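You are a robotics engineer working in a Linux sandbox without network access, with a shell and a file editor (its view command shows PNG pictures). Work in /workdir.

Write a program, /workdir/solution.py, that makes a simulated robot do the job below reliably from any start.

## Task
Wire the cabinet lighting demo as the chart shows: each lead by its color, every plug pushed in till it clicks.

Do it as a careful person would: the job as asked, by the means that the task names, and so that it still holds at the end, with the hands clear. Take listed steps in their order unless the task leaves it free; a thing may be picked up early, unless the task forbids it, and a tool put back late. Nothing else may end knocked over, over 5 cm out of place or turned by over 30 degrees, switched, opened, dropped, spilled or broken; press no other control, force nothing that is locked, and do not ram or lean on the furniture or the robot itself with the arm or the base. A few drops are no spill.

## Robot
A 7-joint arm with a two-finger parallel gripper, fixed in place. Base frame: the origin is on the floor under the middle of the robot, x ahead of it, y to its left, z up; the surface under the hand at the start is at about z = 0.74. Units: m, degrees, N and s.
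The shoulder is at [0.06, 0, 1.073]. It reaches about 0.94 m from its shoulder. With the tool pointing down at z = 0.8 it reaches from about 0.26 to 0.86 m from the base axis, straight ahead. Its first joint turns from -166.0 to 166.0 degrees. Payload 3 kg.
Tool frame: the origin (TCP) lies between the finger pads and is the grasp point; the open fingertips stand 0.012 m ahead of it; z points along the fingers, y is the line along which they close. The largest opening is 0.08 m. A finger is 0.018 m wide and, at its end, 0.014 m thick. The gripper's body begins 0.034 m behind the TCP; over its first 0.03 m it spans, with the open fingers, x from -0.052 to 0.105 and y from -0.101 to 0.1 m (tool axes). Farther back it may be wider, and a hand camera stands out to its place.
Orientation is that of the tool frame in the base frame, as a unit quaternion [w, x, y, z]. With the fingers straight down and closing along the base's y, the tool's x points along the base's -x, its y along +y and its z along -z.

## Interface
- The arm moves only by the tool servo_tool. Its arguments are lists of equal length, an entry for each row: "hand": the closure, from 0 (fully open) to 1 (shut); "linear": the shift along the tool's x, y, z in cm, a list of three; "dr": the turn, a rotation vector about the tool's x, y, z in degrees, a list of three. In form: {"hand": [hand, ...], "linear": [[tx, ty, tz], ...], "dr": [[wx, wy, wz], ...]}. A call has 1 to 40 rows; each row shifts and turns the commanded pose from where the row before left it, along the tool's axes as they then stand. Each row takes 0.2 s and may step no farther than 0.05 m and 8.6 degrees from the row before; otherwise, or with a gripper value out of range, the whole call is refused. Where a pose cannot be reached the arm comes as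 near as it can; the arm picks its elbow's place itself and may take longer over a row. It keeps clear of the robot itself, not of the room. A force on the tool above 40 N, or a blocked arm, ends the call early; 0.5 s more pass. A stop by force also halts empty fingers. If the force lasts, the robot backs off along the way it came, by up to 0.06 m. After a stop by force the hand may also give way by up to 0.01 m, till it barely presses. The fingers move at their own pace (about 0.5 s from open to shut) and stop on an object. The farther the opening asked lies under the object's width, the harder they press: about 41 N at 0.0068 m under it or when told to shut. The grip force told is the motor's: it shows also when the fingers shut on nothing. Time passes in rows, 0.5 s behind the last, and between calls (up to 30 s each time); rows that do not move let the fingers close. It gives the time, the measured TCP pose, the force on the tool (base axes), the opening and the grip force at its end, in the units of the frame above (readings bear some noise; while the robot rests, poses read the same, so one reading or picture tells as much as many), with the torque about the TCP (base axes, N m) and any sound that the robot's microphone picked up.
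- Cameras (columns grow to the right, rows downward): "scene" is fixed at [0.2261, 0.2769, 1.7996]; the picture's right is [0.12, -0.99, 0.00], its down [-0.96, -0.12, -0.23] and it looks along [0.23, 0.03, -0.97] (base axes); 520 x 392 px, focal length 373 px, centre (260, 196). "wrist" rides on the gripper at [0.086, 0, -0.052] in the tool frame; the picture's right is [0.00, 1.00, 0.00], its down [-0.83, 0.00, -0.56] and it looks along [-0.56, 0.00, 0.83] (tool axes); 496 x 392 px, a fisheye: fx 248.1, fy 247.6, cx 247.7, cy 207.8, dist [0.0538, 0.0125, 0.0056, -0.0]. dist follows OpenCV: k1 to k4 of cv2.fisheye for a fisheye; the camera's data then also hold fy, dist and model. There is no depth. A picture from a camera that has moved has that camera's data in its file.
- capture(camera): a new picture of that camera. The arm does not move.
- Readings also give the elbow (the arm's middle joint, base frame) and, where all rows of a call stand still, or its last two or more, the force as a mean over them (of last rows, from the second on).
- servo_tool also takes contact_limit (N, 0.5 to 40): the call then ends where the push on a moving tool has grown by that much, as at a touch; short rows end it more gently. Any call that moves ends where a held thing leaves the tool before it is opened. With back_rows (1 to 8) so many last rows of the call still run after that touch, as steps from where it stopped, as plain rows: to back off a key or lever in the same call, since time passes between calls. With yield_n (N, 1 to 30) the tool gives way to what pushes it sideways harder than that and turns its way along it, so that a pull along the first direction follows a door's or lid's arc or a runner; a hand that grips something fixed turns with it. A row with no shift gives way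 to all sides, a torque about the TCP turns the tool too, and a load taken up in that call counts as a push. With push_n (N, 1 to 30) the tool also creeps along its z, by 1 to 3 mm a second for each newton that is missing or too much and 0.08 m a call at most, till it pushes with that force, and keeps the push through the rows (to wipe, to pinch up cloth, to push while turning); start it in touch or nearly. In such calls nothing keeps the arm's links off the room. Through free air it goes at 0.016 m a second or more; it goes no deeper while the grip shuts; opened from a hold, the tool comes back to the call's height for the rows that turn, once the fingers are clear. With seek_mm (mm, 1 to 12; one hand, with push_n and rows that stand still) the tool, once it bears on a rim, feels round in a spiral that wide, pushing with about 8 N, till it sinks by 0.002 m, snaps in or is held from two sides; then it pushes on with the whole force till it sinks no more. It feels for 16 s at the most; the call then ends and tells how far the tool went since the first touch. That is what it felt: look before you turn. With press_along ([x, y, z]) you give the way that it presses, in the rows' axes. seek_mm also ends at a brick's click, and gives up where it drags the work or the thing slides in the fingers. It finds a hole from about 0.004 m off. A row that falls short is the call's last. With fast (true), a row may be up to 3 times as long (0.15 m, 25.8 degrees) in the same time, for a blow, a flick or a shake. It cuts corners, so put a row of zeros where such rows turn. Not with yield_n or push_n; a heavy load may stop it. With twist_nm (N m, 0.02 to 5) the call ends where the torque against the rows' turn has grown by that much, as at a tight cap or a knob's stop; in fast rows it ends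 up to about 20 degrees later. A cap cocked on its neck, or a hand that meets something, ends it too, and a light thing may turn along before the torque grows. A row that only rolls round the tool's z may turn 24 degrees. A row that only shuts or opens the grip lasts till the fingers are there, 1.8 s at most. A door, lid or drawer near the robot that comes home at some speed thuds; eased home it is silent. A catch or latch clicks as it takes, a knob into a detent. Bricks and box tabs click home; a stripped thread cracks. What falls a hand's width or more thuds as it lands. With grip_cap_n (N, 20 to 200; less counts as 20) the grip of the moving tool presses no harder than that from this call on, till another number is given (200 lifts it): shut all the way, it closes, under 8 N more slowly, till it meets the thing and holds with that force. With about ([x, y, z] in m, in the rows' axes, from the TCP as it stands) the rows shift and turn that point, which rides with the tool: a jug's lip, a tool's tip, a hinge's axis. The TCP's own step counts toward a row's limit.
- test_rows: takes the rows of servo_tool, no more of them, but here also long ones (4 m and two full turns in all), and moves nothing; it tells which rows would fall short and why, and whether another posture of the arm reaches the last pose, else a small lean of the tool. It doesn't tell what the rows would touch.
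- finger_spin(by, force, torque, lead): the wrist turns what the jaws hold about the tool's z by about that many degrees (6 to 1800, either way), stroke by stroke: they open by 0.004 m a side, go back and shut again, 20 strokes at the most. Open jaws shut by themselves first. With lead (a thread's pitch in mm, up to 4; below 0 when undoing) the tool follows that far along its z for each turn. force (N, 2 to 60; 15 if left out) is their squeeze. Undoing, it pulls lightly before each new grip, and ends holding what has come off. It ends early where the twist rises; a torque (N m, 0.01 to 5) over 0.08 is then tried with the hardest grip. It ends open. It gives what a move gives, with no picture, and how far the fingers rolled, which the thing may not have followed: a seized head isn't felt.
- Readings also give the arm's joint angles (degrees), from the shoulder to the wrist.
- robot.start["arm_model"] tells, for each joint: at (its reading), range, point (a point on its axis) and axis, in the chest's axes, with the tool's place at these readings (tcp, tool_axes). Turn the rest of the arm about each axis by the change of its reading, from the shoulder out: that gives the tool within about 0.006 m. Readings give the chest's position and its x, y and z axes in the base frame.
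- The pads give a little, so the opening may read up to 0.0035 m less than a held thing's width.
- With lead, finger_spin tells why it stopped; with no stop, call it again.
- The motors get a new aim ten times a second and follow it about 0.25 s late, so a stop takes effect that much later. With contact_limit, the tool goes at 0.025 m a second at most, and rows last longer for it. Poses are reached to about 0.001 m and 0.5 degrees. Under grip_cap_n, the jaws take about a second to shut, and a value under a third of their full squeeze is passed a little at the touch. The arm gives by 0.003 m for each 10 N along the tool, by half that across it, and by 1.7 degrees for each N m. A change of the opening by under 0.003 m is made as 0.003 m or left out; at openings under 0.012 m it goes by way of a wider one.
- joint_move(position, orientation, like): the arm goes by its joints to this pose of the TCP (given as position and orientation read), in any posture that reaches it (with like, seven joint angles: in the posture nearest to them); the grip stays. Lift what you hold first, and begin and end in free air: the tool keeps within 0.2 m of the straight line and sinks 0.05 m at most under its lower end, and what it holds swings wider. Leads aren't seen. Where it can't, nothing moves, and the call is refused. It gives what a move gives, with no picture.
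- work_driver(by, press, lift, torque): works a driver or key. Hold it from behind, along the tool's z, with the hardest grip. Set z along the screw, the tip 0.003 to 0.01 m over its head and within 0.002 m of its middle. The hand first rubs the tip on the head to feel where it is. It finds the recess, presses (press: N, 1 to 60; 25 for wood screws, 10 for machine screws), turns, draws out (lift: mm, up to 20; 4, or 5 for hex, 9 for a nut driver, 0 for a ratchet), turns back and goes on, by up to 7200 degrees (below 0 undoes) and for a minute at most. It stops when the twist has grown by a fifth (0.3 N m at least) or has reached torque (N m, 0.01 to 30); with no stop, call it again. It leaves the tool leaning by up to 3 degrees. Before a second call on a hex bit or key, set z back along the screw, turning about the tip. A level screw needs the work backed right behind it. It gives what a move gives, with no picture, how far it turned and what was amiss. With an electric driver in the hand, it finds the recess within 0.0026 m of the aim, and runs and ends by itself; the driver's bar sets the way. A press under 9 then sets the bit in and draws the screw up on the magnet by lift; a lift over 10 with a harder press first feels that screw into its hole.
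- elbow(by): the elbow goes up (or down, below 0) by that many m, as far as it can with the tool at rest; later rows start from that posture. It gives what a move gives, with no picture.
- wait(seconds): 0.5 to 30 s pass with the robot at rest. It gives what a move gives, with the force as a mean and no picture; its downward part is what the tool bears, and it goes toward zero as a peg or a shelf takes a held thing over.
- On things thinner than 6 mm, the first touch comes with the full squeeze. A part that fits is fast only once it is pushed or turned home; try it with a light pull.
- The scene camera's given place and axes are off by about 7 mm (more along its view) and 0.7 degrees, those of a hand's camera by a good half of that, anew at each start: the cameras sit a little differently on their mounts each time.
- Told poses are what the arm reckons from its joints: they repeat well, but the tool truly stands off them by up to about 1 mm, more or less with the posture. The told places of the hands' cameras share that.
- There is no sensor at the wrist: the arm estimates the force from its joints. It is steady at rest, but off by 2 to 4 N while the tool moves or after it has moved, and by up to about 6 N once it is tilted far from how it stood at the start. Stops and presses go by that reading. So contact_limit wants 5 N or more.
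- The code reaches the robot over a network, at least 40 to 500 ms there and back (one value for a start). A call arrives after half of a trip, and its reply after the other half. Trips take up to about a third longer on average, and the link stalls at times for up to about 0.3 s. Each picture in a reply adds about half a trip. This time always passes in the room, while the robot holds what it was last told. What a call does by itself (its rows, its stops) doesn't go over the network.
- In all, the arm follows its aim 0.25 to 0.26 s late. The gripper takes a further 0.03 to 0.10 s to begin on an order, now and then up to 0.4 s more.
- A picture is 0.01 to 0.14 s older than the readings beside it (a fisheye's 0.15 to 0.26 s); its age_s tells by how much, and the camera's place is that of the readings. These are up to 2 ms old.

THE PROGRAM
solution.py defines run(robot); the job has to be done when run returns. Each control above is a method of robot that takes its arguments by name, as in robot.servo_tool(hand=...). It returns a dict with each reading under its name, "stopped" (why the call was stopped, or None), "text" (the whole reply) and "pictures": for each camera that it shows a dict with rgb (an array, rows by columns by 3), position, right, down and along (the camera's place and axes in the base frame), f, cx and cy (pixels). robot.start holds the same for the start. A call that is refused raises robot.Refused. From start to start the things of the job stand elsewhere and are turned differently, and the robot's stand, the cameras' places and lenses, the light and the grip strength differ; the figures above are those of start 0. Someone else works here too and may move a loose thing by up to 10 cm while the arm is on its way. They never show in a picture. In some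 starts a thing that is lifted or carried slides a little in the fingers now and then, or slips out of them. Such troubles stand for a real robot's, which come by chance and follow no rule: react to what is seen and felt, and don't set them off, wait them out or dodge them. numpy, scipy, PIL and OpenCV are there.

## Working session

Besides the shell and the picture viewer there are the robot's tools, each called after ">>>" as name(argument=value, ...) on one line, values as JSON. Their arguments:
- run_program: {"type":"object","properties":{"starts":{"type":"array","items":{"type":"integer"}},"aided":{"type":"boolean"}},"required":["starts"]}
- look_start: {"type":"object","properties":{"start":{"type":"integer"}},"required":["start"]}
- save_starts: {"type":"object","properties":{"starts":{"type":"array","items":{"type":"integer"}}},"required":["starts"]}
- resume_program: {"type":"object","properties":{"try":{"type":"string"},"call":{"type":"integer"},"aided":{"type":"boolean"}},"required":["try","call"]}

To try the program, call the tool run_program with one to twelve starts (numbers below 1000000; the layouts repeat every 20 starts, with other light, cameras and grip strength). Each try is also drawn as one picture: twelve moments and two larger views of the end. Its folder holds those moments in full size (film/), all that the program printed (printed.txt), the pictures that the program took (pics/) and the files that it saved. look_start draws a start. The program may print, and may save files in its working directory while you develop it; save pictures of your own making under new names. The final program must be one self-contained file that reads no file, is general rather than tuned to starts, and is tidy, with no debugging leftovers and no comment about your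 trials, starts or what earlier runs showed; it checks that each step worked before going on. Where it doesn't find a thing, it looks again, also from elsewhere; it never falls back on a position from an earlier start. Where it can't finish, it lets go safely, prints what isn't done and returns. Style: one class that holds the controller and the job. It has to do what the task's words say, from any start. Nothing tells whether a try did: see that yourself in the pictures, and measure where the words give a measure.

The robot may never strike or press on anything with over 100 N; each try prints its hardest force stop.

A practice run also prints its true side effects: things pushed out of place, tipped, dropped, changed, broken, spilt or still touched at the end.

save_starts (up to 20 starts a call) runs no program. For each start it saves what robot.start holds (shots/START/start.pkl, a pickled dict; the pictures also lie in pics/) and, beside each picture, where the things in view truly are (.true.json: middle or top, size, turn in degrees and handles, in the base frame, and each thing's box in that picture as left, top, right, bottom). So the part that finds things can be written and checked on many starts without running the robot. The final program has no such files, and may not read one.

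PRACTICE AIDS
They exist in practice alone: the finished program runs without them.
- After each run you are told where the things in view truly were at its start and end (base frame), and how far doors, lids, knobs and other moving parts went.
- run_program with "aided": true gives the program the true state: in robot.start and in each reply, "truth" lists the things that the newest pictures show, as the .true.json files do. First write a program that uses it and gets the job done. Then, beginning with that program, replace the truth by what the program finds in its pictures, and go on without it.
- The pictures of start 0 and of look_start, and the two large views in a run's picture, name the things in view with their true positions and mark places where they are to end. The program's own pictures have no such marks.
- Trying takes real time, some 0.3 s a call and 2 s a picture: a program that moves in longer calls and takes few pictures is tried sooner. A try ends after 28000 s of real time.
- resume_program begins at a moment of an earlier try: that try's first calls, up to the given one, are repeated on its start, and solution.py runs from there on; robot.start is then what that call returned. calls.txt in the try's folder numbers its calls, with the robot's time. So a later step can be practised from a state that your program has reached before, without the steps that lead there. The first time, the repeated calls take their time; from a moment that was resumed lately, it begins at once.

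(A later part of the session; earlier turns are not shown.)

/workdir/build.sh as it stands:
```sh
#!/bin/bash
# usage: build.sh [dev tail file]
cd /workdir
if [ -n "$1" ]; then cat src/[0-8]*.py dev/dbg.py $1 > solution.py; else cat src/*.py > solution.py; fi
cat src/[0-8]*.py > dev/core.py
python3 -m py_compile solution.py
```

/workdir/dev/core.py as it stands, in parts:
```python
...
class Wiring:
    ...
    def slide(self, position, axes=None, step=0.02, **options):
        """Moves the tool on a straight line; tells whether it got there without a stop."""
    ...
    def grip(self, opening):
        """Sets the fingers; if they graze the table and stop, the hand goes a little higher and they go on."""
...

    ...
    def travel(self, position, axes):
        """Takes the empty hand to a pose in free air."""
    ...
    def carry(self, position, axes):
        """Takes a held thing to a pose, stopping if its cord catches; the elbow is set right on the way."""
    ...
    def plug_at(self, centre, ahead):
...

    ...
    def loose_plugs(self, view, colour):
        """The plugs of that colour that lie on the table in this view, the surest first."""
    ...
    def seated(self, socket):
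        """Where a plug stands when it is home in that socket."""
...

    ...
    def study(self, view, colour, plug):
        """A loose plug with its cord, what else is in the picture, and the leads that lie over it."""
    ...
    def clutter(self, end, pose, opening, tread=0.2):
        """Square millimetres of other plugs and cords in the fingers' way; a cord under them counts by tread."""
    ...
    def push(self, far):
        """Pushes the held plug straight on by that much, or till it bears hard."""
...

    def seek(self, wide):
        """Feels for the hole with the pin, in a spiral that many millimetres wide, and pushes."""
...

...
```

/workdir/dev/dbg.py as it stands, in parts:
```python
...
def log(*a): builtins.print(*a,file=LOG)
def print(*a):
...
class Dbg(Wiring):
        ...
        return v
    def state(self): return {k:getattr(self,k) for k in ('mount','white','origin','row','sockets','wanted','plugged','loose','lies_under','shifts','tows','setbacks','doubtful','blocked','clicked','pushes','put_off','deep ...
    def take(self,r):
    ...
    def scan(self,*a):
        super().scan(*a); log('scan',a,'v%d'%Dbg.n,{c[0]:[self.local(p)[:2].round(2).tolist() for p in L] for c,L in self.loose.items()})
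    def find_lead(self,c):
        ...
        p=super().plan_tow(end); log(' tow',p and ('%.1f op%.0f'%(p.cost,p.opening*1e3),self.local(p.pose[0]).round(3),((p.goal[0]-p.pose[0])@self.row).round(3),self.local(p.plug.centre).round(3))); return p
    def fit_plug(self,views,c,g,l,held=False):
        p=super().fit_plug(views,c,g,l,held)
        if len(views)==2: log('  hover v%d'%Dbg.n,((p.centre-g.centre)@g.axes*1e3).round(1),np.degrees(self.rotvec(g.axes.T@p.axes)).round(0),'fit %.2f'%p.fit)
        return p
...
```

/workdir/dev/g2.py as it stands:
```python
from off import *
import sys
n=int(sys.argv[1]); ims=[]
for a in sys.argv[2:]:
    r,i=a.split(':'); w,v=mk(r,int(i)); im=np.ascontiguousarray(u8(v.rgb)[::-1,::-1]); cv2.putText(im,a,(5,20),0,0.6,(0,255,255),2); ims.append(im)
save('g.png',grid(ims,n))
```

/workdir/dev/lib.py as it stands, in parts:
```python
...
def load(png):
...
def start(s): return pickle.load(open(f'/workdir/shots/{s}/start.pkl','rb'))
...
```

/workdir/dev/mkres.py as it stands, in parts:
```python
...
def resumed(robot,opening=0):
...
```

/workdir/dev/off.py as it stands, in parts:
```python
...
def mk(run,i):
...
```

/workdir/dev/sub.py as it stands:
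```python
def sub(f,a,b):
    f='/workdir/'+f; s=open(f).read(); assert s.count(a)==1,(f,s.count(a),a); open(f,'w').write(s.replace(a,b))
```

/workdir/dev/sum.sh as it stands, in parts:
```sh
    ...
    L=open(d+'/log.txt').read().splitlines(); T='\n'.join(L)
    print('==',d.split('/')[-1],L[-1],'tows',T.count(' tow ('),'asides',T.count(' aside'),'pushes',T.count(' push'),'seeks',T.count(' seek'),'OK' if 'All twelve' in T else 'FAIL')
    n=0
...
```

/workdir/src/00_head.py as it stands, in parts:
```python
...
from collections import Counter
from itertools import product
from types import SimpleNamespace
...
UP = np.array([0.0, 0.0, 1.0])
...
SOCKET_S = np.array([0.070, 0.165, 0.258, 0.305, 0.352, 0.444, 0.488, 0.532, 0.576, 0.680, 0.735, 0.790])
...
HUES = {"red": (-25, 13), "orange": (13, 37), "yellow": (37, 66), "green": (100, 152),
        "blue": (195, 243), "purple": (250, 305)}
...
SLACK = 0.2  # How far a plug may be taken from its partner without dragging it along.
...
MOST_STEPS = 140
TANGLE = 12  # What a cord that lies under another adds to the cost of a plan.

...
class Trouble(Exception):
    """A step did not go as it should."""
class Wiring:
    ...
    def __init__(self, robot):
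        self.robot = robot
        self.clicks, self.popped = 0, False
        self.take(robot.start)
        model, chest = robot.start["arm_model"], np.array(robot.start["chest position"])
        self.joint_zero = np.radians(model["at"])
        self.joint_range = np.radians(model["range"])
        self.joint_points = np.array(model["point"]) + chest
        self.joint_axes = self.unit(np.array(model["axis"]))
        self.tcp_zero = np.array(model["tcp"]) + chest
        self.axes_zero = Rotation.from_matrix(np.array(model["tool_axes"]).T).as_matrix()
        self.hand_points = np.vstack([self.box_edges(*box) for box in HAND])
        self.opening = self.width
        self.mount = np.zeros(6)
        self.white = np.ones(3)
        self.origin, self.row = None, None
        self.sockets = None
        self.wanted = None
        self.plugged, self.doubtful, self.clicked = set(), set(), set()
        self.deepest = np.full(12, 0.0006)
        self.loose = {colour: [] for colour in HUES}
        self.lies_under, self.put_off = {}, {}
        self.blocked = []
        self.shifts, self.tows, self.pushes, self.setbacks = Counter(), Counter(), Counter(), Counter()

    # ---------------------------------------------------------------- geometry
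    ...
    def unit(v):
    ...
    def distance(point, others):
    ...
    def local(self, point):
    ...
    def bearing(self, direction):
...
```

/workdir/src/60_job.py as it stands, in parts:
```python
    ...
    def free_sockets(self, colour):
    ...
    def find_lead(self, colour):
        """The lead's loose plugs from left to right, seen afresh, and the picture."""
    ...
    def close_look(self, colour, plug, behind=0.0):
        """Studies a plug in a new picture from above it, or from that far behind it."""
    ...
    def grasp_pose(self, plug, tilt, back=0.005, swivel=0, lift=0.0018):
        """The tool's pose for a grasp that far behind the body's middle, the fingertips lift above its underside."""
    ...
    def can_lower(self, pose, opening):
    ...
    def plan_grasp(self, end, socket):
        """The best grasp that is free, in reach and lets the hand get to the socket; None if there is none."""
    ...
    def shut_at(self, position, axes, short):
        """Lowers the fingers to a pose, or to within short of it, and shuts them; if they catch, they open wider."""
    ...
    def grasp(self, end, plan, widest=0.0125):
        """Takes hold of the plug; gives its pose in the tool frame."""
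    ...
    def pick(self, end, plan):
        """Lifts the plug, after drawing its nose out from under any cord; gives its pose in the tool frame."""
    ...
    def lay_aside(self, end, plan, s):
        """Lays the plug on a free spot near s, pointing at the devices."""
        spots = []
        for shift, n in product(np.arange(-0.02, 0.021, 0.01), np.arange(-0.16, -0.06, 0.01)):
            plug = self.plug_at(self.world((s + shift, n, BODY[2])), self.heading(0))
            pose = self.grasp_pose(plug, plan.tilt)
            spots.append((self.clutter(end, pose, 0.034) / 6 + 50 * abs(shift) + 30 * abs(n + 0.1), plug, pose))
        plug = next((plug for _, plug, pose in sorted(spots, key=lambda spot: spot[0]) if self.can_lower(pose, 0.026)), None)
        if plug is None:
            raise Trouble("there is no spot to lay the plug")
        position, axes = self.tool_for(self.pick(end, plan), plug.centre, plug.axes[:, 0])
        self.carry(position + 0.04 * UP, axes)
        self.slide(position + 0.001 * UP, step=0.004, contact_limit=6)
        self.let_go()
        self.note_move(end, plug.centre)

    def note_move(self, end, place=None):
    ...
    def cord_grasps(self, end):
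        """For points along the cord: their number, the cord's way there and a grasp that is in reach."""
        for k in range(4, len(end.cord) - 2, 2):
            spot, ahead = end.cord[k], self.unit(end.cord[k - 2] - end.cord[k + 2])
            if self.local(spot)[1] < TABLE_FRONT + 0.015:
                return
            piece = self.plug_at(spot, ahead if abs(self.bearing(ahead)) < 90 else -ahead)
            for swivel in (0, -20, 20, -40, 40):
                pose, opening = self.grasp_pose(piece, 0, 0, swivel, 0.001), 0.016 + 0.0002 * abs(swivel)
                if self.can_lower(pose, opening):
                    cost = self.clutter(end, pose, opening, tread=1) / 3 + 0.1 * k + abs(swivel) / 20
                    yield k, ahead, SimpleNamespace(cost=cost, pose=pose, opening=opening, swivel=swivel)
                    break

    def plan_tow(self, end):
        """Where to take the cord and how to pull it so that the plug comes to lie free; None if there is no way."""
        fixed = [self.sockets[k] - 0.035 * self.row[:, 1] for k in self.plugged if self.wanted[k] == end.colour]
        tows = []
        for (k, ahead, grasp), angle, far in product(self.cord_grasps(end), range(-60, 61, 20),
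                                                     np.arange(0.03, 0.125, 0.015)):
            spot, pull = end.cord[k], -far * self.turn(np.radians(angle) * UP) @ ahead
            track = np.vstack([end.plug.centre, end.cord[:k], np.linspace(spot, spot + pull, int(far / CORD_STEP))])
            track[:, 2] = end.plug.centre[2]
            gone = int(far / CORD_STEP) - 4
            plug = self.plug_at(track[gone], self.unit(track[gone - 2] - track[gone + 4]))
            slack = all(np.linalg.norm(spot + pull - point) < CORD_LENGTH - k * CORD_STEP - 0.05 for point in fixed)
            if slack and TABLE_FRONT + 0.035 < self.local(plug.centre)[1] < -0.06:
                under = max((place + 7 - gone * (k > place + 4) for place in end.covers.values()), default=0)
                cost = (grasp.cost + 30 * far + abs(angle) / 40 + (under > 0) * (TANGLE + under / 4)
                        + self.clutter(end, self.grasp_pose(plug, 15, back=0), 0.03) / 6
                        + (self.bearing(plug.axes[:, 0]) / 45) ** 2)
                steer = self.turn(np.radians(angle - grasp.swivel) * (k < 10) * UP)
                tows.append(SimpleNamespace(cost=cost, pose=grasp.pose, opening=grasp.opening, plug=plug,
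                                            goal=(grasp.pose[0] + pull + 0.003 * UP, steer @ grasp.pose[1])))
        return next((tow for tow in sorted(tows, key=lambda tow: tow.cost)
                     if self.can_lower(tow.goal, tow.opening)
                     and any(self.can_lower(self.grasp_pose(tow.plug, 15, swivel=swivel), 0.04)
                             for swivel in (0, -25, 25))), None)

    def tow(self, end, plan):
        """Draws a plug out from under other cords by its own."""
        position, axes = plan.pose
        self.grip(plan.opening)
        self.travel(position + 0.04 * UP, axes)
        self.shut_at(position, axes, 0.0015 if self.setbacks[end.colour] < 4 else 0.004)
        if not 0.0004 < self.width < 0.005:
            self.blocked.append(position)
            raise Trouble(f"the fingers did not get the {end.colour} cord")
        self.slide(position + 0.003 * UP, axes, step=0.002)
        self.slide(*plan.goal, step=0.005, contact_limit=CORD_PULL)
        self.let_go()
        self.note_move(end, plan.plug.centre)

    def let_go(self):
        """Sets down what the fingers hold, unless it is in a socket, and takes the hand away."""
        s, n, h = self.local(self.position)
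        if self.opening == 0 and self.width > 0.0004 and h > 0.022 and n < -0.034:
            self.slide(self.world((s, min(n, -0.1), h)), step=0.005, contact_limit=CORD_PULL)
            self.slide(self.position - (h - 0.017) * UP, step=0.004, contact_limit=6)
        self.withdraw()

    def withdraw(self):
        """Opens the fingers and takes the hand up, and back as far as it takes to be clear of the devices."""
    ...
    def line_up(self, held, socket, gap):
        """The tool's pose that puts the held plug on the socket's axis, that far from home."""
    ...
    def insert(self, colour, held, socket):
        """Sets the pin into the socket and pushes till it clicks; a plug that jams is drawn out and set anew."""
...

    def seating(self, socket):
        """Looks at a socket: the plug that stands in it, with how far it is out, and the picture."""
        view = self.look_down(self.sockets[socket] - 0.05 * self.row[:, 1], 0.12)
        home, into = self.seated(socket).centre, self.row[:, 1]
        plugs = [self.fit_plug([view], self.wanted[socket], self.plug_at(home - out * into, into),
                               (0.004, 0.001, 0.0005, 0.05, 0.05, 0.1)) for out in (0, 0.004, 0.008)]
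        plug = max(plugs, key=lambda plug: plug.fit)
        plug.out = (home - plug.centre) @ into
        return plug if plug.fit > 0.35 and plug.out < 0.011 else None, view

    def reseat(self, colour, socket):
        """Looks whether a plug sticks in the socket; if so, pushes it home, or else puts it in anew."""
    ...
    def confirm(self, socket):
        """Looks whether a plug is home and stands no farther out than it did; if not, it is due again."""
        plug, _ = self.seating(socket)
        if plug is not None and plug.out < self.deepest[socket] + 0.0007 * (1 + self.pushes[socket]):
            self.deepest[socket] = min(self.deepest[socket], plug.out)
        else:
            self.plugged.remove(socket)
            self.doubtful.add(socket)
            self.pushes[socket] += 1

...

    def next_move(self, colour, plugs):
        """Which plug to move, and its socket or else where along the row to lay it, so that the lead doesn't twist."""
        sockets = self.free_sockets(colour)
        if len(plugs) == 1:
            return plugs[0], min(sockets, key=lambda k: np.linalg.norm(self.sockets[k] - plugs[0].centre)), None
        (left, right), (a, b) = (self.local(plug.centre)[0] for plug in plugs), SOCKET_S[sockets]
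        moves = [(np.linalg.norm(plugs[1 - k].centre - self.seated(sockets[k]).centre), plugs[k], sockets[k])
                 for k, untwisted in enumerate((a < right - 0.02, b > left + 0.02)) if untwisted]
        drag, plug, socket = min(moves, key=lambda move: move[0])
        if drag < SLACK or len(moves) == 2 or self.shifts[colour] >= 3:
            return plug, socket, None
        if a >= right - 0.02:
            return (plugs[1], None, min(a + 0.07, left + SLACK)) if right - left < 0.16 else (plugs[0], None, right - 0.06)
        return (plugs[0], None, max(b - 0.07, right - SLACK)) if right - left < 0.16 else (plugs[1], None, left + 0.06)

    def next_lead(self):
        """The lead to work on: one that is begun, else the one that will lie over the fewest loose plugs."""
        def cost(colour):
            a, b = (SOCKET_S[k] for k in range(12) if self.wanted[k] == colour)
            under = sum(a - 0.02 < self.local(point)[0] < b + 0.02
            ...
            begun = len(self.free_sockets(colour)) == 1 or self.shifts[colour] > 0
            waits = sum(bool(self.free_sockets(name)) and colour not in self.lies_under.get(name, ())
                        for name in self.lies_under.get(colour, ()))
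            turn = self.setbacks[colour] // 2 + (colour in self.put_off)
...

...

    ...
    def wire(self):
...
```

```bash
cd /workdir && python3 - <<'E'
import sys; sys.path.insert(0,'dev')
from sub import sub
J='src/60_job.py'
sub(J,'''tread=1) / 3 + 0.1 * k + abs(swivel) / 20''','''tread=1) / 3 + (k / 9) ** 2 + abs(swivel) / 20''')
sub(J,'''                cost = (grasp.cost + 30 * far + abs(angle) / 40 + (under > 0) * (TANGLE + under / 4)
                        + self.clutter''','''                cost = (grasp.cost + 30 * far + abs(angle) / 40 + (under > 0) * (TANGLE + under / 4)
                        + self.clutter''')
sub(J,'''    def let_go(self):''','''    def plan_rake(self, end):
        """Where the shut fingers go down behind a plug that lies along the devices, to rake it away from them."""
        along = self.unit(end.plug.axes[:, 0] * (1, 1, 0))
        behind = np.sign(self.bearing(along)) * np.cross(along, UP)
        far = self.local(end.plug.centre)[1] + 0.14
        if abs(self.bearing(behind)) > 50 or far < 0.02:
            return None
        rakes = []
        for back in (0.014, 0.007, 0.021, 0.028, 0):
            pose = self.grasp_pose(self.plug_at(end.plug.centre - back * along + 0.02 * behind, behind), 15, 0)
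            pull = -(far + 0.005) * self.unit(behind + self.row[:, 1])
            rakes.append(SimpleNamespace(cost=12 + 100 * abs(back - 0.014) + self.clutter(end, pose, 0) / 12,
                                         pose=pose, pull=pull))
        return next((rake for rake in sorted(rakes, key=lambda rake: rake.cost)
                     if self.can_lower(rake.pose, 0) and self.can_lower((rake.pose[0] + rake.pull, rake.pose[1]), 0)), None)

    def rake(self, end, plan):
        self.grip(0)
        self.travel(plan.pose[0] + 0.04 * UP, plan.pose[1])
        self.shut_at(*plan.pose, 0.007)
        self.slide(self.position + plan.pull + 0.001 * UP, step=0.004, contact_limit=7)
        self.withdraw()
        self.note_move(end, end.plug.centre + plan.pull)

    def let_go(self):''')
s=open(J).read()
a=s.index('    def next_move('); b=s.index('    def next_lead(')
s=s[:a]+'''    def elbow_room(self, colour, plug):
        """How far the nearest loose plug of another lead is."""
        return self.distance(plug.centre, [point for name in HUES if name != colour for point in self.loose[name]])

    def next_move(self, colour, plugs):
        """Which plug to move, and its socket or else where along the row to lay it, so that the lead doesn't twist."""
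        sockets = self.free_sockets(colour)
        if len(plugs) == 1:
            return plugs[0], min(sockets, key=lambda k: np.linalg.norm(self.sockets[k] - plugs[0].centre)), None
        (left, right), (a, b) = (self.local(plug.centre)[0] for plug in plugs), SOCKET_S[sockets]
        moves = [(np.linalg.norm(plugs[1 - k].centre - self.seated(sockets[k]).centre), plugs[k], sockets[k])
                 for k, untwisted in enumerate((a < right - 0.02, b > left + 0.02)) if untwisted]
        drag, plug, socket = min(moves, key=lambda move: move[0])
        if len(moves) == 2 and max(drag for drag, *_ in moves) < SLACK:
            moves.sort(key=lambda move: min(self.elbow_room(colour, move[1]), 0.08) + move[0] / 10)
            drag, plug, socket = moves[(self.setbacks[colour] + (colour in self.put_off)) % 2]
        if drag < SLACK or len(moves) == 2 or self.shifts[colour] >= 3:
            return plug, socket, None
        if a >= right - 0.02:
            return (plugs[1], None, min(a + 0.07, left + SLACK)) if right - left < 0.16 else (plugs[0], None, right - 0.06)
        return (plugs[0], None, max(b - 0.07, right - SLACK)) if right - left < 0.16 else (plugs[1], None, left + 0.06)

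'''+s[b:]
open(J,'w').write(s)
E
grep -n "def work_on" -A42 src/60_job.py
```

```text
403:    def work_on(self, colour):
404-        """One step on a lead: a plug goes into its socket, is laid nearer to it or is drawn free."""
405-        for socket in self.doubtful.intersection(self.free_sockets(colour)):
406-            return self.reseat(colour, socket)
407-        plugs, view = self.find_lead(colour)
408-        if colour not in self.lies_under:
409-            self.lies_under[colour] = {name for plug in plugs for name in self.study(view, colour, plug).covers}
410-            if self.next_lead() != colour:
411-                return
412-        plug, socket, s = self.next_move(colour, plugs)
413-        in_full_view = np.linalg.norm((plug.centre - view.aim)[:2]) < 0.06
414-        end = self.study(view, colour, plug) if in_full_view else self.close_look(colour, plug)
415-        plan = self.plan_grasp(end, socket)
416-        if plan is None and socket is not None:
417-            plan, socket, s = self.plan_grasp(end, None), None, self.local(end.plug.centre)[0]
418-        pinned = any(len(self.free_sockets(name)) < 2 for name in end.covers)
419-        risk, tow = plan.clutter / 3 + TANGLE * pinned if plan else np.inf, None
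420-        if risk > 10 and self.tows[colour] < 3 + self.setbacks[colour]:
421-            tow = self.plan_tow(end if len(end.cord) > 33 else self.close_look(colour, end.plug, 0.06))
422-        least = min(risk, tow.cost if tow else np.inf)
423-        if least > 25 and colour not in self.put_off:
424-            self.put_off[colour] = least
425-            if self.next_lead() != colour:
426-                return
427-        if tow and tow.cost < risk + 5:
428-            self.tows[colour] += 1
429-            return self.tow(end, tow)
430-        if plan is None:
431-            raise Trouble(f"the {colour} plug can't be taken where it lies")
432-        if socket is None:
433-            self.shifts[colour] += 1
434-            return self.lay_aside(end, plan, s)
435-        held = self.pick(end, plan)
436-        position, axes = self.line_up(held, socket, 0.035)
437-        self.carry(position + 0.018 * UP, axes)
438-        self.insert(colour, held, socket)
439-        self.note_move(end)
440-
441-    def wire(self):
442-        self.scan()
443-        for _ in range(MOST_STEPS):
444-            colour = self.next_lead()
445-            try:
```

```bash
cd /workdir && python3 - <<'E'
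import sys; sys.path.insert(0,'dev')
from sub import sub
J='src/60_job.py'
s=open(J).read()
a=s.index('    def next_move('); b=s.index('    def next_lead(')
s=s[:a]+'''    def next_moves(self, colour, plugs):
        """Moves that don't twist the lead, the most pressing first: a plug, and its socket or where to lay it."""
        sockets = self.free_sockets(colour)
        if len(plugs) == 1:
            return [(plugs[0], min(sockets, key=lambda k: np.linalg.norm(self.sockets[k] - plugs[0].centre)), None)]
        (left, right), (a, b) = (self.local(plug.centre)[0] for plug in plugs), SOCKET_S[sockets]
        drag = [np.linalg.norm(plugs[1 - k].centre - self.seated(sockets[k]).centre) for k in (0, 1)]
        ends = [k for k, untwisted in enumerate((a < right - 0.02, b > left + 0.02)) if untwisted]
        easy = sorted((k for k in ends if drag[k] < SLACK),
                      key=lambda k: min(self.elbow_room(colour, plugs[k]), 0.08) + drag[k] / 10)
        if easy or len(ends) == 2 or self.shifts[colour] >= 3:
            return [(plugs[k], sockets[k], None) for k in easy or [min(ends, key=drag.__getitem__)]]
        if a >= right - 0.02:
            k, s = (1, min(a + 0.07, left + SLACK)) if right - left < 0.16 else (0, right - 0.06)
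        else:
            k, s = (0, max(b - 0.07, right - SLACK)) if right - left < 0.16 else (1, left + 0.06)
        return [(plugs[k], None, s)]

'''+s[b:]
a=s.index('    def work_on('); b=s.index('    def wire(')
s=s[:a]+'''    def plan_steps(self, end, socket, s):
        """What can be done with a plug, with the cost of each: to plug it in, to lay it aside, or first to free it."""
        plan, steps = self.plan_grasp(end, socket), []
        if plan is None and socket is not None:
            plan, socket, s = self.plan_grasp(end, None), None, self.local(end.plug.centre)[0]
        if plan:
            pinned = any(len(self.free_sockets(name)) < 2 for name in end.covers)
            step = partial(self.lay_aside, end, plan, s) if socket is None else partial(self.plug_in, end, plan, socket)
            steps.append((plan.clutter / 5 + TANGLE * pinned, step))
        if not steps or steps[0][0] > EASY:
            whole = end if len(end.cord) > 33 else self.close_look(end.colour, end.plug, 0.06)
            for name, way, step in (("tow", self.plan_tow(whole), self.tow), ("rake", self.plan_rake(end), self.rake)):
                if way:
                    steps.append((way.cost + 4 * self.tries[end.colour][name] ** 2, partial(step, end, way)))
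        return steps

    def work_on(self, colour):
        """One step on a lead, unless another lead had better be got out of its way first."""
        for socket in self.doubtful.intersection(self.free_sockets(colour)):
            return self.reseat(colour, socket)
        plugs, view = self.find_lead(colour)
        steps = []
        for plug, socket, s in self.next_moves(colour, plugs):
            if all(cost > EASY for cost, _ in steps):
                in_full_view = np.linalg.norm((plug.centre - view.aim)[:2]) < 0.06
                end = self.study(view, colour, plug) if in_full_view else self.close_look(colour, plug)
                steps += self.plan_steps(end, socket, s)
        if not steps:
            raise Trouble(f"the {colour} plug can't be taken where it lies")
        cost, step = min(steps, key=lambda step: step[0])
        if cost > 25 and colour not in self.put_off and self.elbow_room(colour, end.plug) < 0.06:
            self.put_off[colour] = cost
            if self.next_lead() != colour:
                return
        step()

'''+s[b:]
open(J,'w').write(s)
sub(J,'''    def seating(self, socket):''','''    def plug_in(self, end, plan, socket):
        held = self.pick(end, plan)
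        position, axes = self.line_up(held, socket, 0.035)
        self.carry(position + 0.018 * UP, axes)
        self.insert(end.colour, held, socket)
        self.tries[end.colour].clear()
        self.note_move(end)

    def seating(self, socket):''')
sub(J,'''        spots = []
        for shift''','''        self.shifts[end.colour] += 1
        spots = []
        for shift''')
sub(J,'''        position, axes = plan.pose
        self.grip(plan.opening)''','''        self.tries[end.colour]["tow"] += 1
        position, axes = plan.pose
        self.grip(plan.opening)''')
sub(J,'''    def rake(self, end, plan):
''','''    def rake(self, end, plan):
        self.tries[end.colour]["rake"] += 1
''')
sub(J,'''            waits = sum(bool(self.free_sockets(name)) and colour not in self.lies_under.get(name, ())
                        for name in self.lies_under.get(colour, ()))''','''            waits = sum(bool(self.free_sockets(name)) and colour not in self.lies_under[name]
                        for name in self.lies_under[colour])''')
H='src/00_head.py'
sub(H,'''        self.shifts, self.tows, self.pushes, self.setbacks = Counter(), Counter(), Counter(), Counter()
''','''        self.shifts, self.pushes, self.setbacks = Counter(), Counter(), Counter()
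        self.tries = {colour: Counter() for colour in HUES}
''')
sub(H,'from itertools','from functools import partial\nfrom itertools')
sub(H,'''TANGLE = 12''','''EASY = 8  # A plan that costs no more is carried out without a search for a better one.
TANGLE = 12''')
sub(J,"0.0007 * (1 + self.pushes","0.0008 * (1 + self.pushes")
s=open('dev/dbg.py').read()
s=s.replace("'shifts','tows',","'shifts','tries',")
s=s.replace("    def fit_plug(","""    def plan_rake(self,end):
        p=super().plan_rake(end)
        if p: log(' rake','%.1f'%p.cost,self.local(p.pose[0]).round(3),(p.pull@self.row).round(3))
        return p
    def rake(self,e,p): log('  RAKE'); return super().rake(e,p)
    def tow(self,e,p): log('  TOW'); return super().tow(e,p)
    def fit_plug(""")
s=s.replace("for c,L in self.loose.items()})","for c,L in self.loose.items()}); log('under',{k[0]:''.join(x[0] for x in v) for k,v in self.lies_under.items() if v})")
open('dev/dbg.py','w').write(s)
E
sed -i "s/T.count(' tow (')/T.count('  TOW'),'rakes',T.count('  RAKE')/" dev/sum.sh
./build.sh dev/t_run.py; grep -n "capture" runs/020_start117/calls.txt | sed -n 39,42p; grep -n "capture" runs/019_start77/calls.txt | sed -n '30p;58,59p'; sed -n 1,3p runs/020_start117/calls.txt
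```

```text
201:201 317.6 s capture
204:204 320.3 s capture
207:207 322.9 s capture
210:210 325.6 s capture
150:150 253.9 s capture
338:338 598.1 s capture
341:341 601.4 s capture
1 3.2 s joint_move
2 4.4 s wait
3 4.5 s capture
```

```bash
cd /workdir && cat > dev/r_wire.py <<'E'
def run(robot):
    t=time.time(); w=resumed(robot,robot.start['grip_width'])
    w.tries={c:Counter() for c in HUES}; w.put_off={}
    for k in w.plugged: w.clicked.add(k)
    w.find_row=w.read_chart=w.survey=lambda:None
    w.run(); log('real %.0f cpu %.0f'%(time.time()-t,time.process_time()))
E
python3 dev/mkres.py 020_start117 41 dev/r_wire.py
```

```text
(no output)
```

>>> resume_program(try="020_start117", call=207)

```text
start 117: the program ran to its end; ended at 1450 s after 739 calls; force stops 0; side effects: none; picture: runs/021_start117/film.png
truly, at the start (base frame, m): purple lead middle [0.274, 0.485, 0.744]; purple plug middle [0.357, 0.568, 0.746], turned -68.0 degrees; purple plug middle [0.387, 0.494, 0.746], turned -68.0 degrees; yellow lead middle [0.185, 0.422, 0.742]; yellow plug middle [0.231, 0.529, 0.746], turned -43.0 degrees; yellow plug middle [0.289, 0.474, 0.746], turned -43.0 degrees; orange lead middle [0.376, 0.305, 0.744]; orange plug middle [0.424, 0.412, 0.746], turned -48.0 degrees; orange plug middle [0.481, 0.354, 0.746], turned -46.0 degrees; red lead middle [0.585, 0.082, 0.744]; red plug middle [0.69, 0.134, 0.746], turned -84.0 degrees; red plug middle [0.699, 0.054, 0.746], turned -83.0 degrees; green lead middle [0.412, 0.326, 0.743]; green plug middle [0.486, 0.419, 0.746], turned -59.0 degrees; green plug middle [0.523, 0.348, 0.746], turned -54.0 degrees; blue lead middle [0.546, 0.082, 0.742]
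truly, at the end (base frame, m): purple lead middle [0.341, 0.512, 0.755]; purple plug middle [0.322, 0.662, 0.77], turned -45.0 degrees; purple plug middle [0.488, 0.496, 0.77], turned -45.0 degrees; yellow lead middle [0.346, 0.485, 0.756]; yellow plug middle [0.389, 0.594, 0.77], turned -45.0 degrees; yellow plug middle [0.455, 0.529, 0.771], turned -45.0 degrees; orange lead middle [0.49, 0.347, 0.754]; orange plug middle [0.521, 0.462, 0.77], turned -46.0 degrees; orange plug middle [0.587, 0.397, 0.77], turned -44.0 degrees; red lead middle [0.653, 0.215, 0.756]; red plug middle [0.618, 0.366, 0.77], turned -44.0 degrees; red plug middle [0.792, 0.192, 0.77], turned -47.0 degrees; green lead middle [0.682, 0.213, 0.763]; green plug middle [0.649, 0.335, 0.77], turned -45.0 degrees; green plug middle [0.831, 0.153, 0.77], turned -45.0 degrees; blue lead middle [0.638, 0.199, 0.751]
All twelve plugs clicked in as the chart shows and are still home.
```

```bash
cd /workdir && cat > dev/lg.sh <<'E'
#!/bin/bash
grep -v "^ seat\|  hover\|  hold\|  push.*OK\|  seek.*OK\|^row\|^adjust\|^chart\|  shut w11\|nose\|> None cord.*None" /workdir/runs/$1/log.txt | sed 's/row [0-9]*: the force on the tool changed by as much as was aske\? / /; s/array//g; s/  */ /g; s/Trying again: //; s/ f0\.[0-9]* s[01]\.[0-9]*//g; s/ tilt.*//' | grep -v "STOP.*w 0.011. F.*0.0[34].\]" | grep -v "^BLUE\|^GREEN\|^RED\|^ORANGE\|^PURPLE\|^YELLOW" | cut -c1-110
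E
chmod +x dev/lg.sh; dev/lg.sh 021_start117
```

```text
scan () v4 {'r': [], 'o': [[0.32, -0.12], [0.4, -0.12]], 'y': [[0.18, -0.17], [0.1, -0.17]], 'g': [[0.36, -0.0
under {'b': 'r', 'y': 'p', 'g': 'yo'}
 take (0.455 -0.094 b91) v5 -> 9 cord 40 {'red': 27} None
 tow ('70.7 op24', ([ 0.513, -0.097, 0.013]), ([ 0.074, -0.094, 0.003]), ([ 0.551, -0.146, 0.006]))
 rake 12.0 [ 0.469 -0.074 0.016] [ 0. -0.051 0. ]
 RAKE
 shut w0.0 h149.7
 shut w0.0 h16.6
 take (0.457 -0.139 b109) v6 -> 9 cord 40 {'red': 29} clut 0
 tow ('28.0 op16', ([ 0.489, -0.128, 0.013]), ([0.028, 0.01 , 0.003]), ([ 0.482, -0.13 , 0.006]))
 seek [ 0.2 -2.7 -0.6] -> [-0.4 1.9 5.4] 13.9s [ 0. -9. 1.] NO SNAP
 take (0.234 -0.086 b-23) v11 -> 3 cord 35 {} clut 0
 take (0.163 -0.054 b-2) v15 -> 0 cord 40 {} clut 0
 take (0.180 -0.167 b4) v19 -> None cord 38 {} clut 0
 aside 0.235
 take (0.101 -0.170 b21) v22 -> 1 cord 40 {} clut 1
 take (0.239 -0.097 b-5) v26 -> 2 cord 40 {} clut 0
 take (0.398 -0.116 b1) v30 -> 5 cord 37 {} clut 95
 tow ('26.6 op16', ([ 0.4 , -0.222, 0.013]), ([ 0.002, -0.105, 0.003]), ([ 0.4 , -0.218, 0.006]))
 take (0.318 -0.117 b-3) v30 -> 4 cord 37 {} clut 7
 take (0.398 -0.116 b3) v34 -> 5 cord 40 {} clut 83
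 tow ('13.7 op16', ([ 0.374, -0.215, 0.013]), ([-0.099, 0.035, 0.003]), ([ 0.377, -0.212, 0.006]))
 TOW
 shut w2.3 h13.0
 STOP t704 w 0.0023 F [0.0, -0.2, 2.6] [ 0.29 -0.186 0.016]
 take (0.377 -0.120 b-45) v36 -> 5 cord 40 {'yellow': 37} clut 6
 tow ('25.4 op16', ([ 0.353, -0.144, 0.013]), ([-0.021, -0.021, 0.003]), ([ 0.359, -0.139, 0.006]))
 take (0.411 -0.087 b-12) v40 -> None cord 37 {'orange': 22} clut 0
 tow ('20.4 op16', ([ 0.404, -0.12 , 0.013]), ([-0.007, -0.029, 0.003]), ([ 0.406, -0.113, 0.006]))
 aside 0.555
 take (0.357 -0.066 b-2) v43 -> None cord 40 {'orange': -5} clut 136
 tow ('5.6 op16', ([ 0.361, -0.139, 0.013]), ([ 0.019, -0.088, 0.003]), ([ 0.364, -0.152, 0.006]))
 TOW
 shut w2.3 h12.6
 take (0.356 -0.142 b6) v45 -> None cord 40 {} clut 10
 aside 0.469
 take (0.521 -0.080 b-46) v47 -> None cord 40 {'orange': 25} clut 3
 tow ('30.3 op16', ([ 0.485, -0.116, 0.013]), ([ 0.031, -0.116, 0.003]), ([ 0.504, -0.184, 0.006]))
 rake 18.2 [ 0.487 -0.086 0.016] [ 0.024 -0.06 0. ]
 aside 0.602
 take (0.509 -0.189 b-118) v50 -> 7 cord 40 {'orange': 7} None
 tow ('24.8 op16', ([ 0.434, -0.107, 0.013]), ([-0.12 , 0.002, 0.003]), ([ 0.43 , -0.107, 0.006]))
 TOW
 shut w0.0 h12.3
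*** the fingers did not get the green cord.
 take (0.508 -0.189 b-118) v53 -> 7 cord 39 {'orange': 8} None
 tow ('60.6 op16', ([ 0.438, -0.124, 0.013]), ([-0.105, -0.008, 0.003]), ([ 0.434, -0.125, 0.006]))
 TOW
 STOP t928 w 0.0161 F [0.6, -0.8, 4.5] [ 0.438 -0.123 0.015]
 STOP t935 w 0.024 F [0.0, -0.4, 1.7] [ 0.438 -0.123 0.016]
*** the fingers met something on their way down.
 take (0.507 -0.192 b-122) v57 -> 7 cord 39 {'orange': 7} None
 tow ('57.4 op16', ([ 0.441, -0.112, 0.013]), ([-0.12 , 0.008, 0.003]), ([ 0.428, -0.111, 0.006]))
 TOW
 STOP t966 w 0.0159 F [0.0, -0.6, 1.6] [ 0.441 -0.111 0.016]
 STOP t973 w 0.024 F [-0.5, -0.1, 2.2] [ 0.441 -0.111 0.016]
*** the fingers met something on their way down.
 take (0.506 -0.192 b-122) v61 -> 7 cord 29 {'orange': 8} None
 tow ('68.7 op16', ([ 0.452, -0.124, 0.013]), ([-0.119, 0.017, 0.003]), ([ 0.423, -0.12 , 0.006]))
 TOW
 STOP t1006 w 0.0159 F [-0.5, 0.0, 4.0] [ 0.452 -0.124 0.016]
 STOP t1013 w 0.0239 F [-1.3, -2.4, 5.0] [ 0.452 -0.124 0.016]
*** the fingers met something on their way down.
 take (0.506 -0.191 b-114) v65 -> 7 cord 40 {'orange': 8} None
 tow ('85.5 op16', ([ 0.44 , -0.112, 0.013]), ([-0.12 , 0.007, 0.003]), ([ 0.428, -0.111, 0.006]))
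 TOW
 STOP t1041 w 0.0159 F [0.3, -0.2, 2.4] [ 0.44 -0.112 0.016]
 shut w1.6 h15.9
 take (0.534 -0.096 b-82) v66 -> 11 cord 40 {} None
 take (0.534 -0.096 b-82) v66 -> None cord 40 {} clut 221
 tow ('37.6 op24', ([ 0.453, -0.101, 0.013]), ([-0.069, -0.029, 0.003]), ([ 0.465, -0.101, 0.006]))
 rake 14.0 [ 0.511 -0.079 0.016] [ 0.003 -0.049 0. ]
 RAKE
 shut w0.0 h149.9
 shut w0.0 h15.8
 STOP t1072 w 0.0 F [2.7, -1.0, 1.9] [ 0.512 -0.108 0.017]
 HEARD t1076 pop
 take (0.421 -0.170 b178) v67 -> 7 cord 21 {'orange': -6} None
 tow ('113.7 op16', ([ 0.423, -0.13 , 0.013]), ([0.057, 0.018, 0.003]), ([ 0.439, -0.124, 0.006]))
 TOW
 STOP t1091 w 0.0159 F [-2.0, -1.2, 3.1] [ 0.423 -0.129 0.018]
 STOP t1098 w 0.0239 F [-0.6, -0.8, 2.8] [ 0.423 -0.129 0.018]
*** the fingers met something on their way down.
scan (0, -0.13) v83 {'r': [[0.46, -0.1]], 'o': [], 'y': [], 'g': [[0.57, -0.13], [0.42, -0.17]], 'b': [], 'p':
under {'r': 'g', 'g': 'o'}
 take (0.462 -0.103 b44) v84 -> 6 cord 40 {'green': 8} clut 21
 take (0.411 -0.167 b166) v91 -> 7 cord 25 {'orange': 15} None
 tow ('70.1 op16', ([ 0.417, -0.138, 0.013]), ([0.045, 0.006, 0.003]), ([ 0.426, -0.137, 0.006]))
 TOW
 STOP t1227 w 0.0161 F [0.3, -1.7, 3.8] [ 0.418 -0.137 0.016]
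 shut w2.3 h15.9
 take (0.420 -0.140 b105) v94 -> 7 cord 40 {'red': 34, 'orange': 12} clut 1
 tow ('30.0 op16', ([ 0.452, -0.13 , 0.013]), ([0.029, 0.009, 0.003]), ([ 0.445, -0.132, 0.006]))
 seek [ 0.3 -1.6 0.1] -> [ 1. 0.6 -2.4] 17.2s [-0. -8. 2.] NO SNAP
 take (0.639 -0.113 b-54) v99 -> 11 cord 40 {} clut 0
 take (0.576 -0.013 b0) v115 -> 8 cord 35 {'red': 12, 'green': 15} clut 50
 push [-0.5 12.2 -1.8] -> [-0.7 12.4 -1.9] 2.7s [-0. -1. 0.] NO SNAP
*** All twelve plugs clicked in as the chart shows and are still home.
real 931 cpu 40
```

```bash
cd /workdir/dev; python3 g2.py 3 021_start117:6 021_start117:30 021_start117:36 021_start117:40 021_start117:43 021_start117:45 021_start117:47 021_start117:50 021_start117:66
```

```text
(no output)
```

View /workdir/dev/g.png

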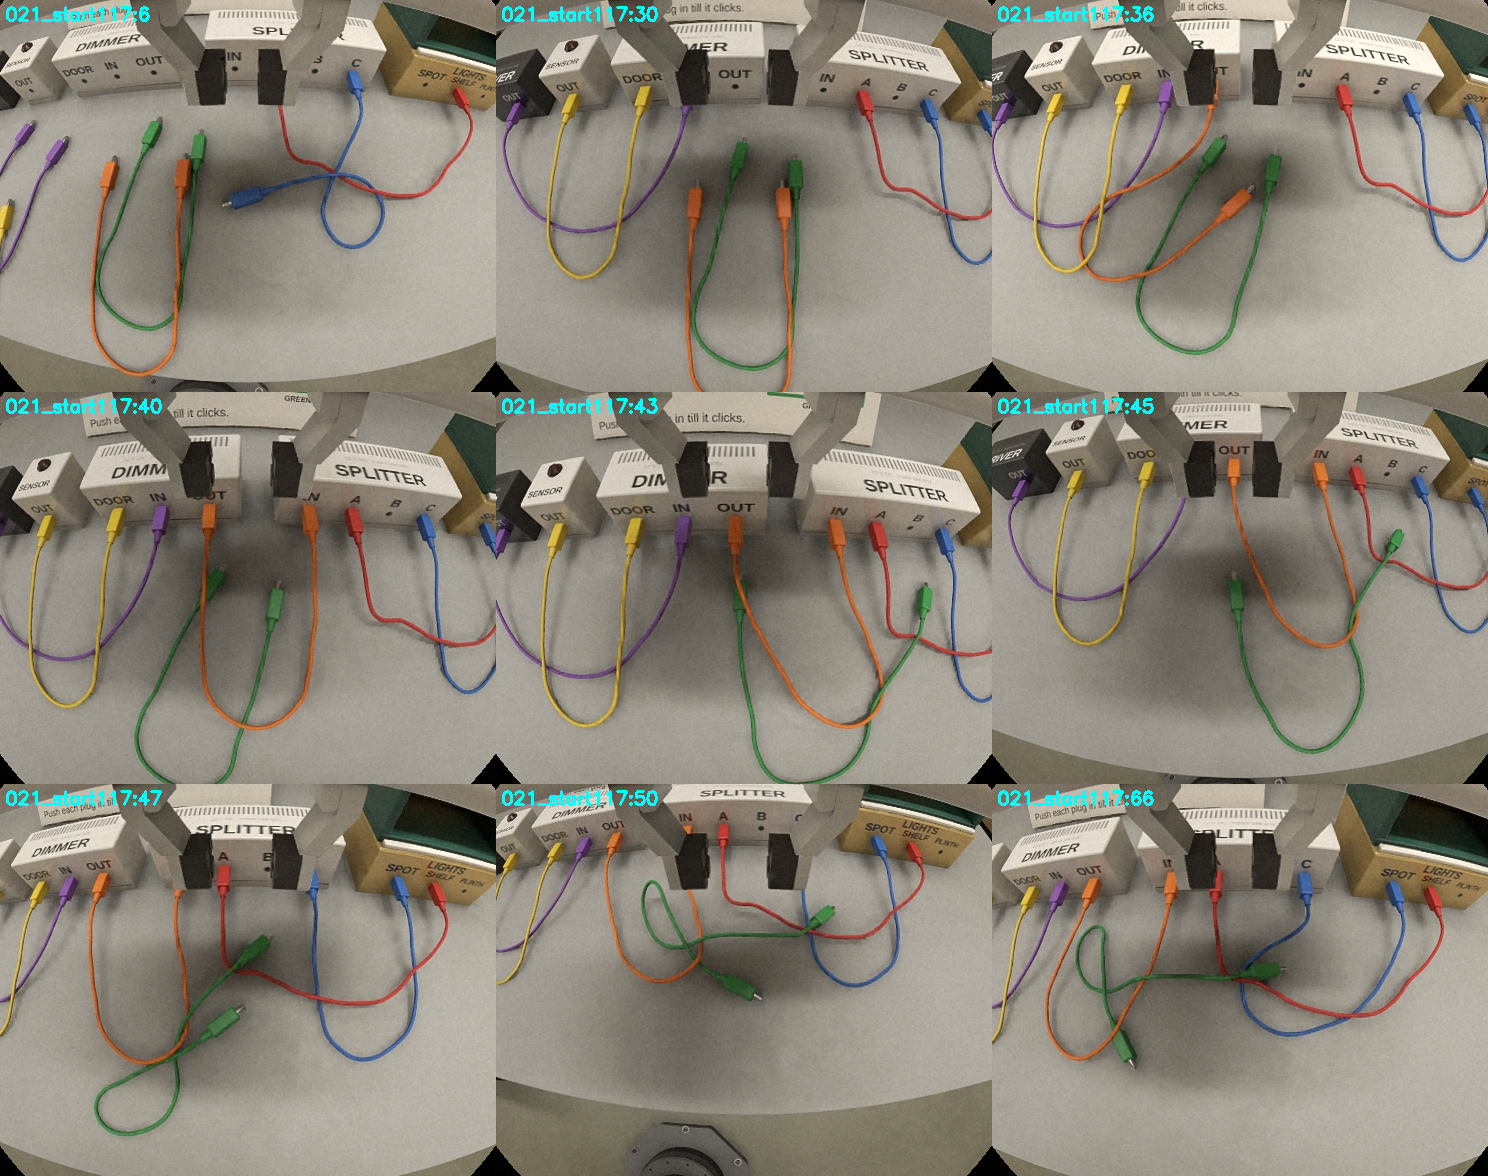

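```bash
cd /workdir/dev && cat > tw.py <<'E'
from off import *
import re,glob,sys
from multiprocessing import Pool
items=[]
for f in sorted(glob.glob('/workdir/runs/0[12][0-9]_*/log.txt')):
    if int(f.split('/')[-2][:3])<18: continue
    L=open(f).read().splitlines()
    idx=[i for i,l in enumerate(L) if re.match(r'[A-Z]{3,6} t\d',l)]+[len(L)]
    Bs=['\n'.join(L[a:b]) for a,b in zip(idx,idx[1:])]
    for n,T in enumerate(Bs):
        T=T.split(' seat')[0]
        m=re.search(r" tow \('(\S+) op(\d+)', array\(\[(.*?)\]\), array\(\[(.*?)\]\), array\(\[(.*?)\]\)",T)
        if not m or 'hover' in T or 'shut' not in T or 'Trying' in T or 'RAKE' in T or 'STOP' in T.split('shut')[-1]: continue
        P=lambda s:np.array([float(x) for x in s.split(',')])[:2]
        t=re.search(r' take \((\S+) (\S+) b(\S+).*? v(\d+)',T); p0=np.array([float(t[1]),float(t[2])])
        nx=next((B for B in Bs[n+1:] if B.split()[0]==T.split()[0]),None)
        if nx is None: continue
        Q=np.array([[float(a),float(b),float(c)] for a,b,c in re.findall(r'\((\S+) (\S+) b(\S+)',nx.splitlines()[0])])
        items.append((f.split('/')[-2],int(t[4]),T.split()[0].lower(),p0,P(m[3]),P(m[4]),P(m[5]),Q))
def job(it):
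    r,i,c,p0,spot,pull,pred,Q=it; w,v=mk(r,i)
    ps=[p for p in w.loose_plugs(v,c) if np.linalg.norm(w.local(p.centre)[:2]-p0)<0.01]
    if not ps: return None
    e=w.study(v,c,ps[0]); C=w.local(e.cord)[:,:2]; d=np.linalg.norm(C-spot,axis=1); k=d.argmin()
    if d[k]>0.01: return None
    q=Q[np.minimum(np.linalg.norm(Q[:,:2]-pred,axis=1),np.linalg.norm(Q[:,:2]-p0,axis=1)).argmin()]
    return r,i,k,p0,C,spot,pull,pred,q,bool(e.covers)
R=[x for x in Pool(8).map(job,items) if x]
pickle.dump(R,open('tw.pkl','wb')); print(len(R),len(items))
E
python3 tw.py; cat > tw2.py <<'E'
import pickle,numpy as np
R=pickle.load(open('tw.pkl','rb'))
E=[]
for r,i,k,p0,C,spot,pull,pred,q,cov in R:
    arc=0.018+0.004*k; tip=spot+pull; d=np.linalg.norm(tip-p0); gone=max(d-arc,0); s=p0+gone*(tip-p0)/d
    b=np.degrees(np.arctan2(-(p0-tip)[0],(p0-tip)[1]))
    E.append((k,np.linalg.norm(pred-q[:2]),np.linalg.norm(s-q[:2]),gone,np.linalg.norm(q[:2]-p0),b-q[2],cov))
E=np.array(E,float)
for lo,hi in ((0,8),(8,15),(15,23),(23,50)):
    e=E[(E[:,0]>=lo)&(E[:,0]<hi)]; print(lo,hi,len(e),'track',(np.percentile(e[:,1],[50,80])*1e3).round(),'string',(np.percentile(e[:,2],[50,80])*1e3).round(),'bearing err',np.percentile(np.abs(e[:,5]),[50,80]).round())
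for e in E[E[:,0]>=15]: print(int(e[0]),(e[1:5]*1e3).round(),e[5].round(),int(e[6]))
E
python3 tw2.py
```

```text
94 98
0 8 19 track [ 3. 16.] string [ 3. 18.] bearing err [ 8. 28.]
8 15 30 track [ 5. 12.] string [ 5. 14.] bearing err [ 3. 13.]
15 23 19 track [16. 63.] string [ 9. 26.] bearing err [ 8. 28.]
23 50 26 track [ 74. 103.] string [15. 53.] bearing err [30. 56.]
24 [48. 13. 73. 65.] -3.0 1
24 [11. 11. 60. 57.] -0.0 0
18 [  2.   2. 106. 105.] -0.0 1
26 [61. 10. 73. 70.] -18.0 1
22 [  2.   2. 120. 119.] 3.0 0
18 [34.  8. 95. 92.] -4.0 1
16 [ 2.  6. 90. 85.] 2.0 1
30 [83.  6. 45. 46.] -7.0 1
26 [74. 21. 95. 96.] 32.0 1
16 [ 13.  13. 105.  99.] 12.0 0
16 [16.  4. 87. 83.] -5.0 0
24 [50.  5. 75. 72.] -2.0 1
32 [85. 15. 27. 32.] 1.0 1
24 [13. 13. 59. 60.] 2.0 0
18 [  3.   1. 105. 105.] -0.0 1
26 [62. 13.  0. 13.] -26.0 1
24 [73. 14. 24. 26.] -56.0 1
32 [85. 15. 24. 35.] -6.0 1
24 [12. 12. 60. 59.] 1.0 0
18 [  3.   1. 105. 104.] -0.0 1
26 [103.  34.  51.  47.] -32.0 1
20 [61. 37. 79. 54.] -43.0 1
22 [117.  56.  30.  31.] -53.0 1
28 [174.  80.   0.  80.] 71.0 1
24 [95.  9. 24. 24.] -9.0 0
34 [38.  6.  0.  6.] -17.0 1
30 [57.  2.  0.  2.] -41.0 1
36 [ 62.  66.  91. 156.] 36.0 1
24 [82. 24. 33. 17.] -29.0 1
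16 [ 13.  13. 104. 100.] 11.0 0
18 [  5.   5. 106. 105.] 0.0 0
24 [109.  44.  58.  52.] -37.0 1
26 [102.  30.  47.  43.] -58.0 1
16 [70. 74. 88. 15.] -28.0 1
26 [128.  53.  29.  70.] 52.0 1
28 [153.  82.  27. 100.] 90.0 1
28 [164.  80.   0.  80.] 100.0 1
22 [66.  5. 50. 49.] -6.0 0
20 [  5.   9. 104. 105.] -9.0 1
18 [27. 14. 86. 73.] -8.0 1
16 [29. 14. 88. 93.] -15.0 1
30 [36. 26. 68. 62.] -60.0 1
24 [56. 54. 75. 73.] 45.0 1
18 [68. 35. 72. 86.] -28.0 1
22 [60. 20. 99. 99.] 30.0 1
```

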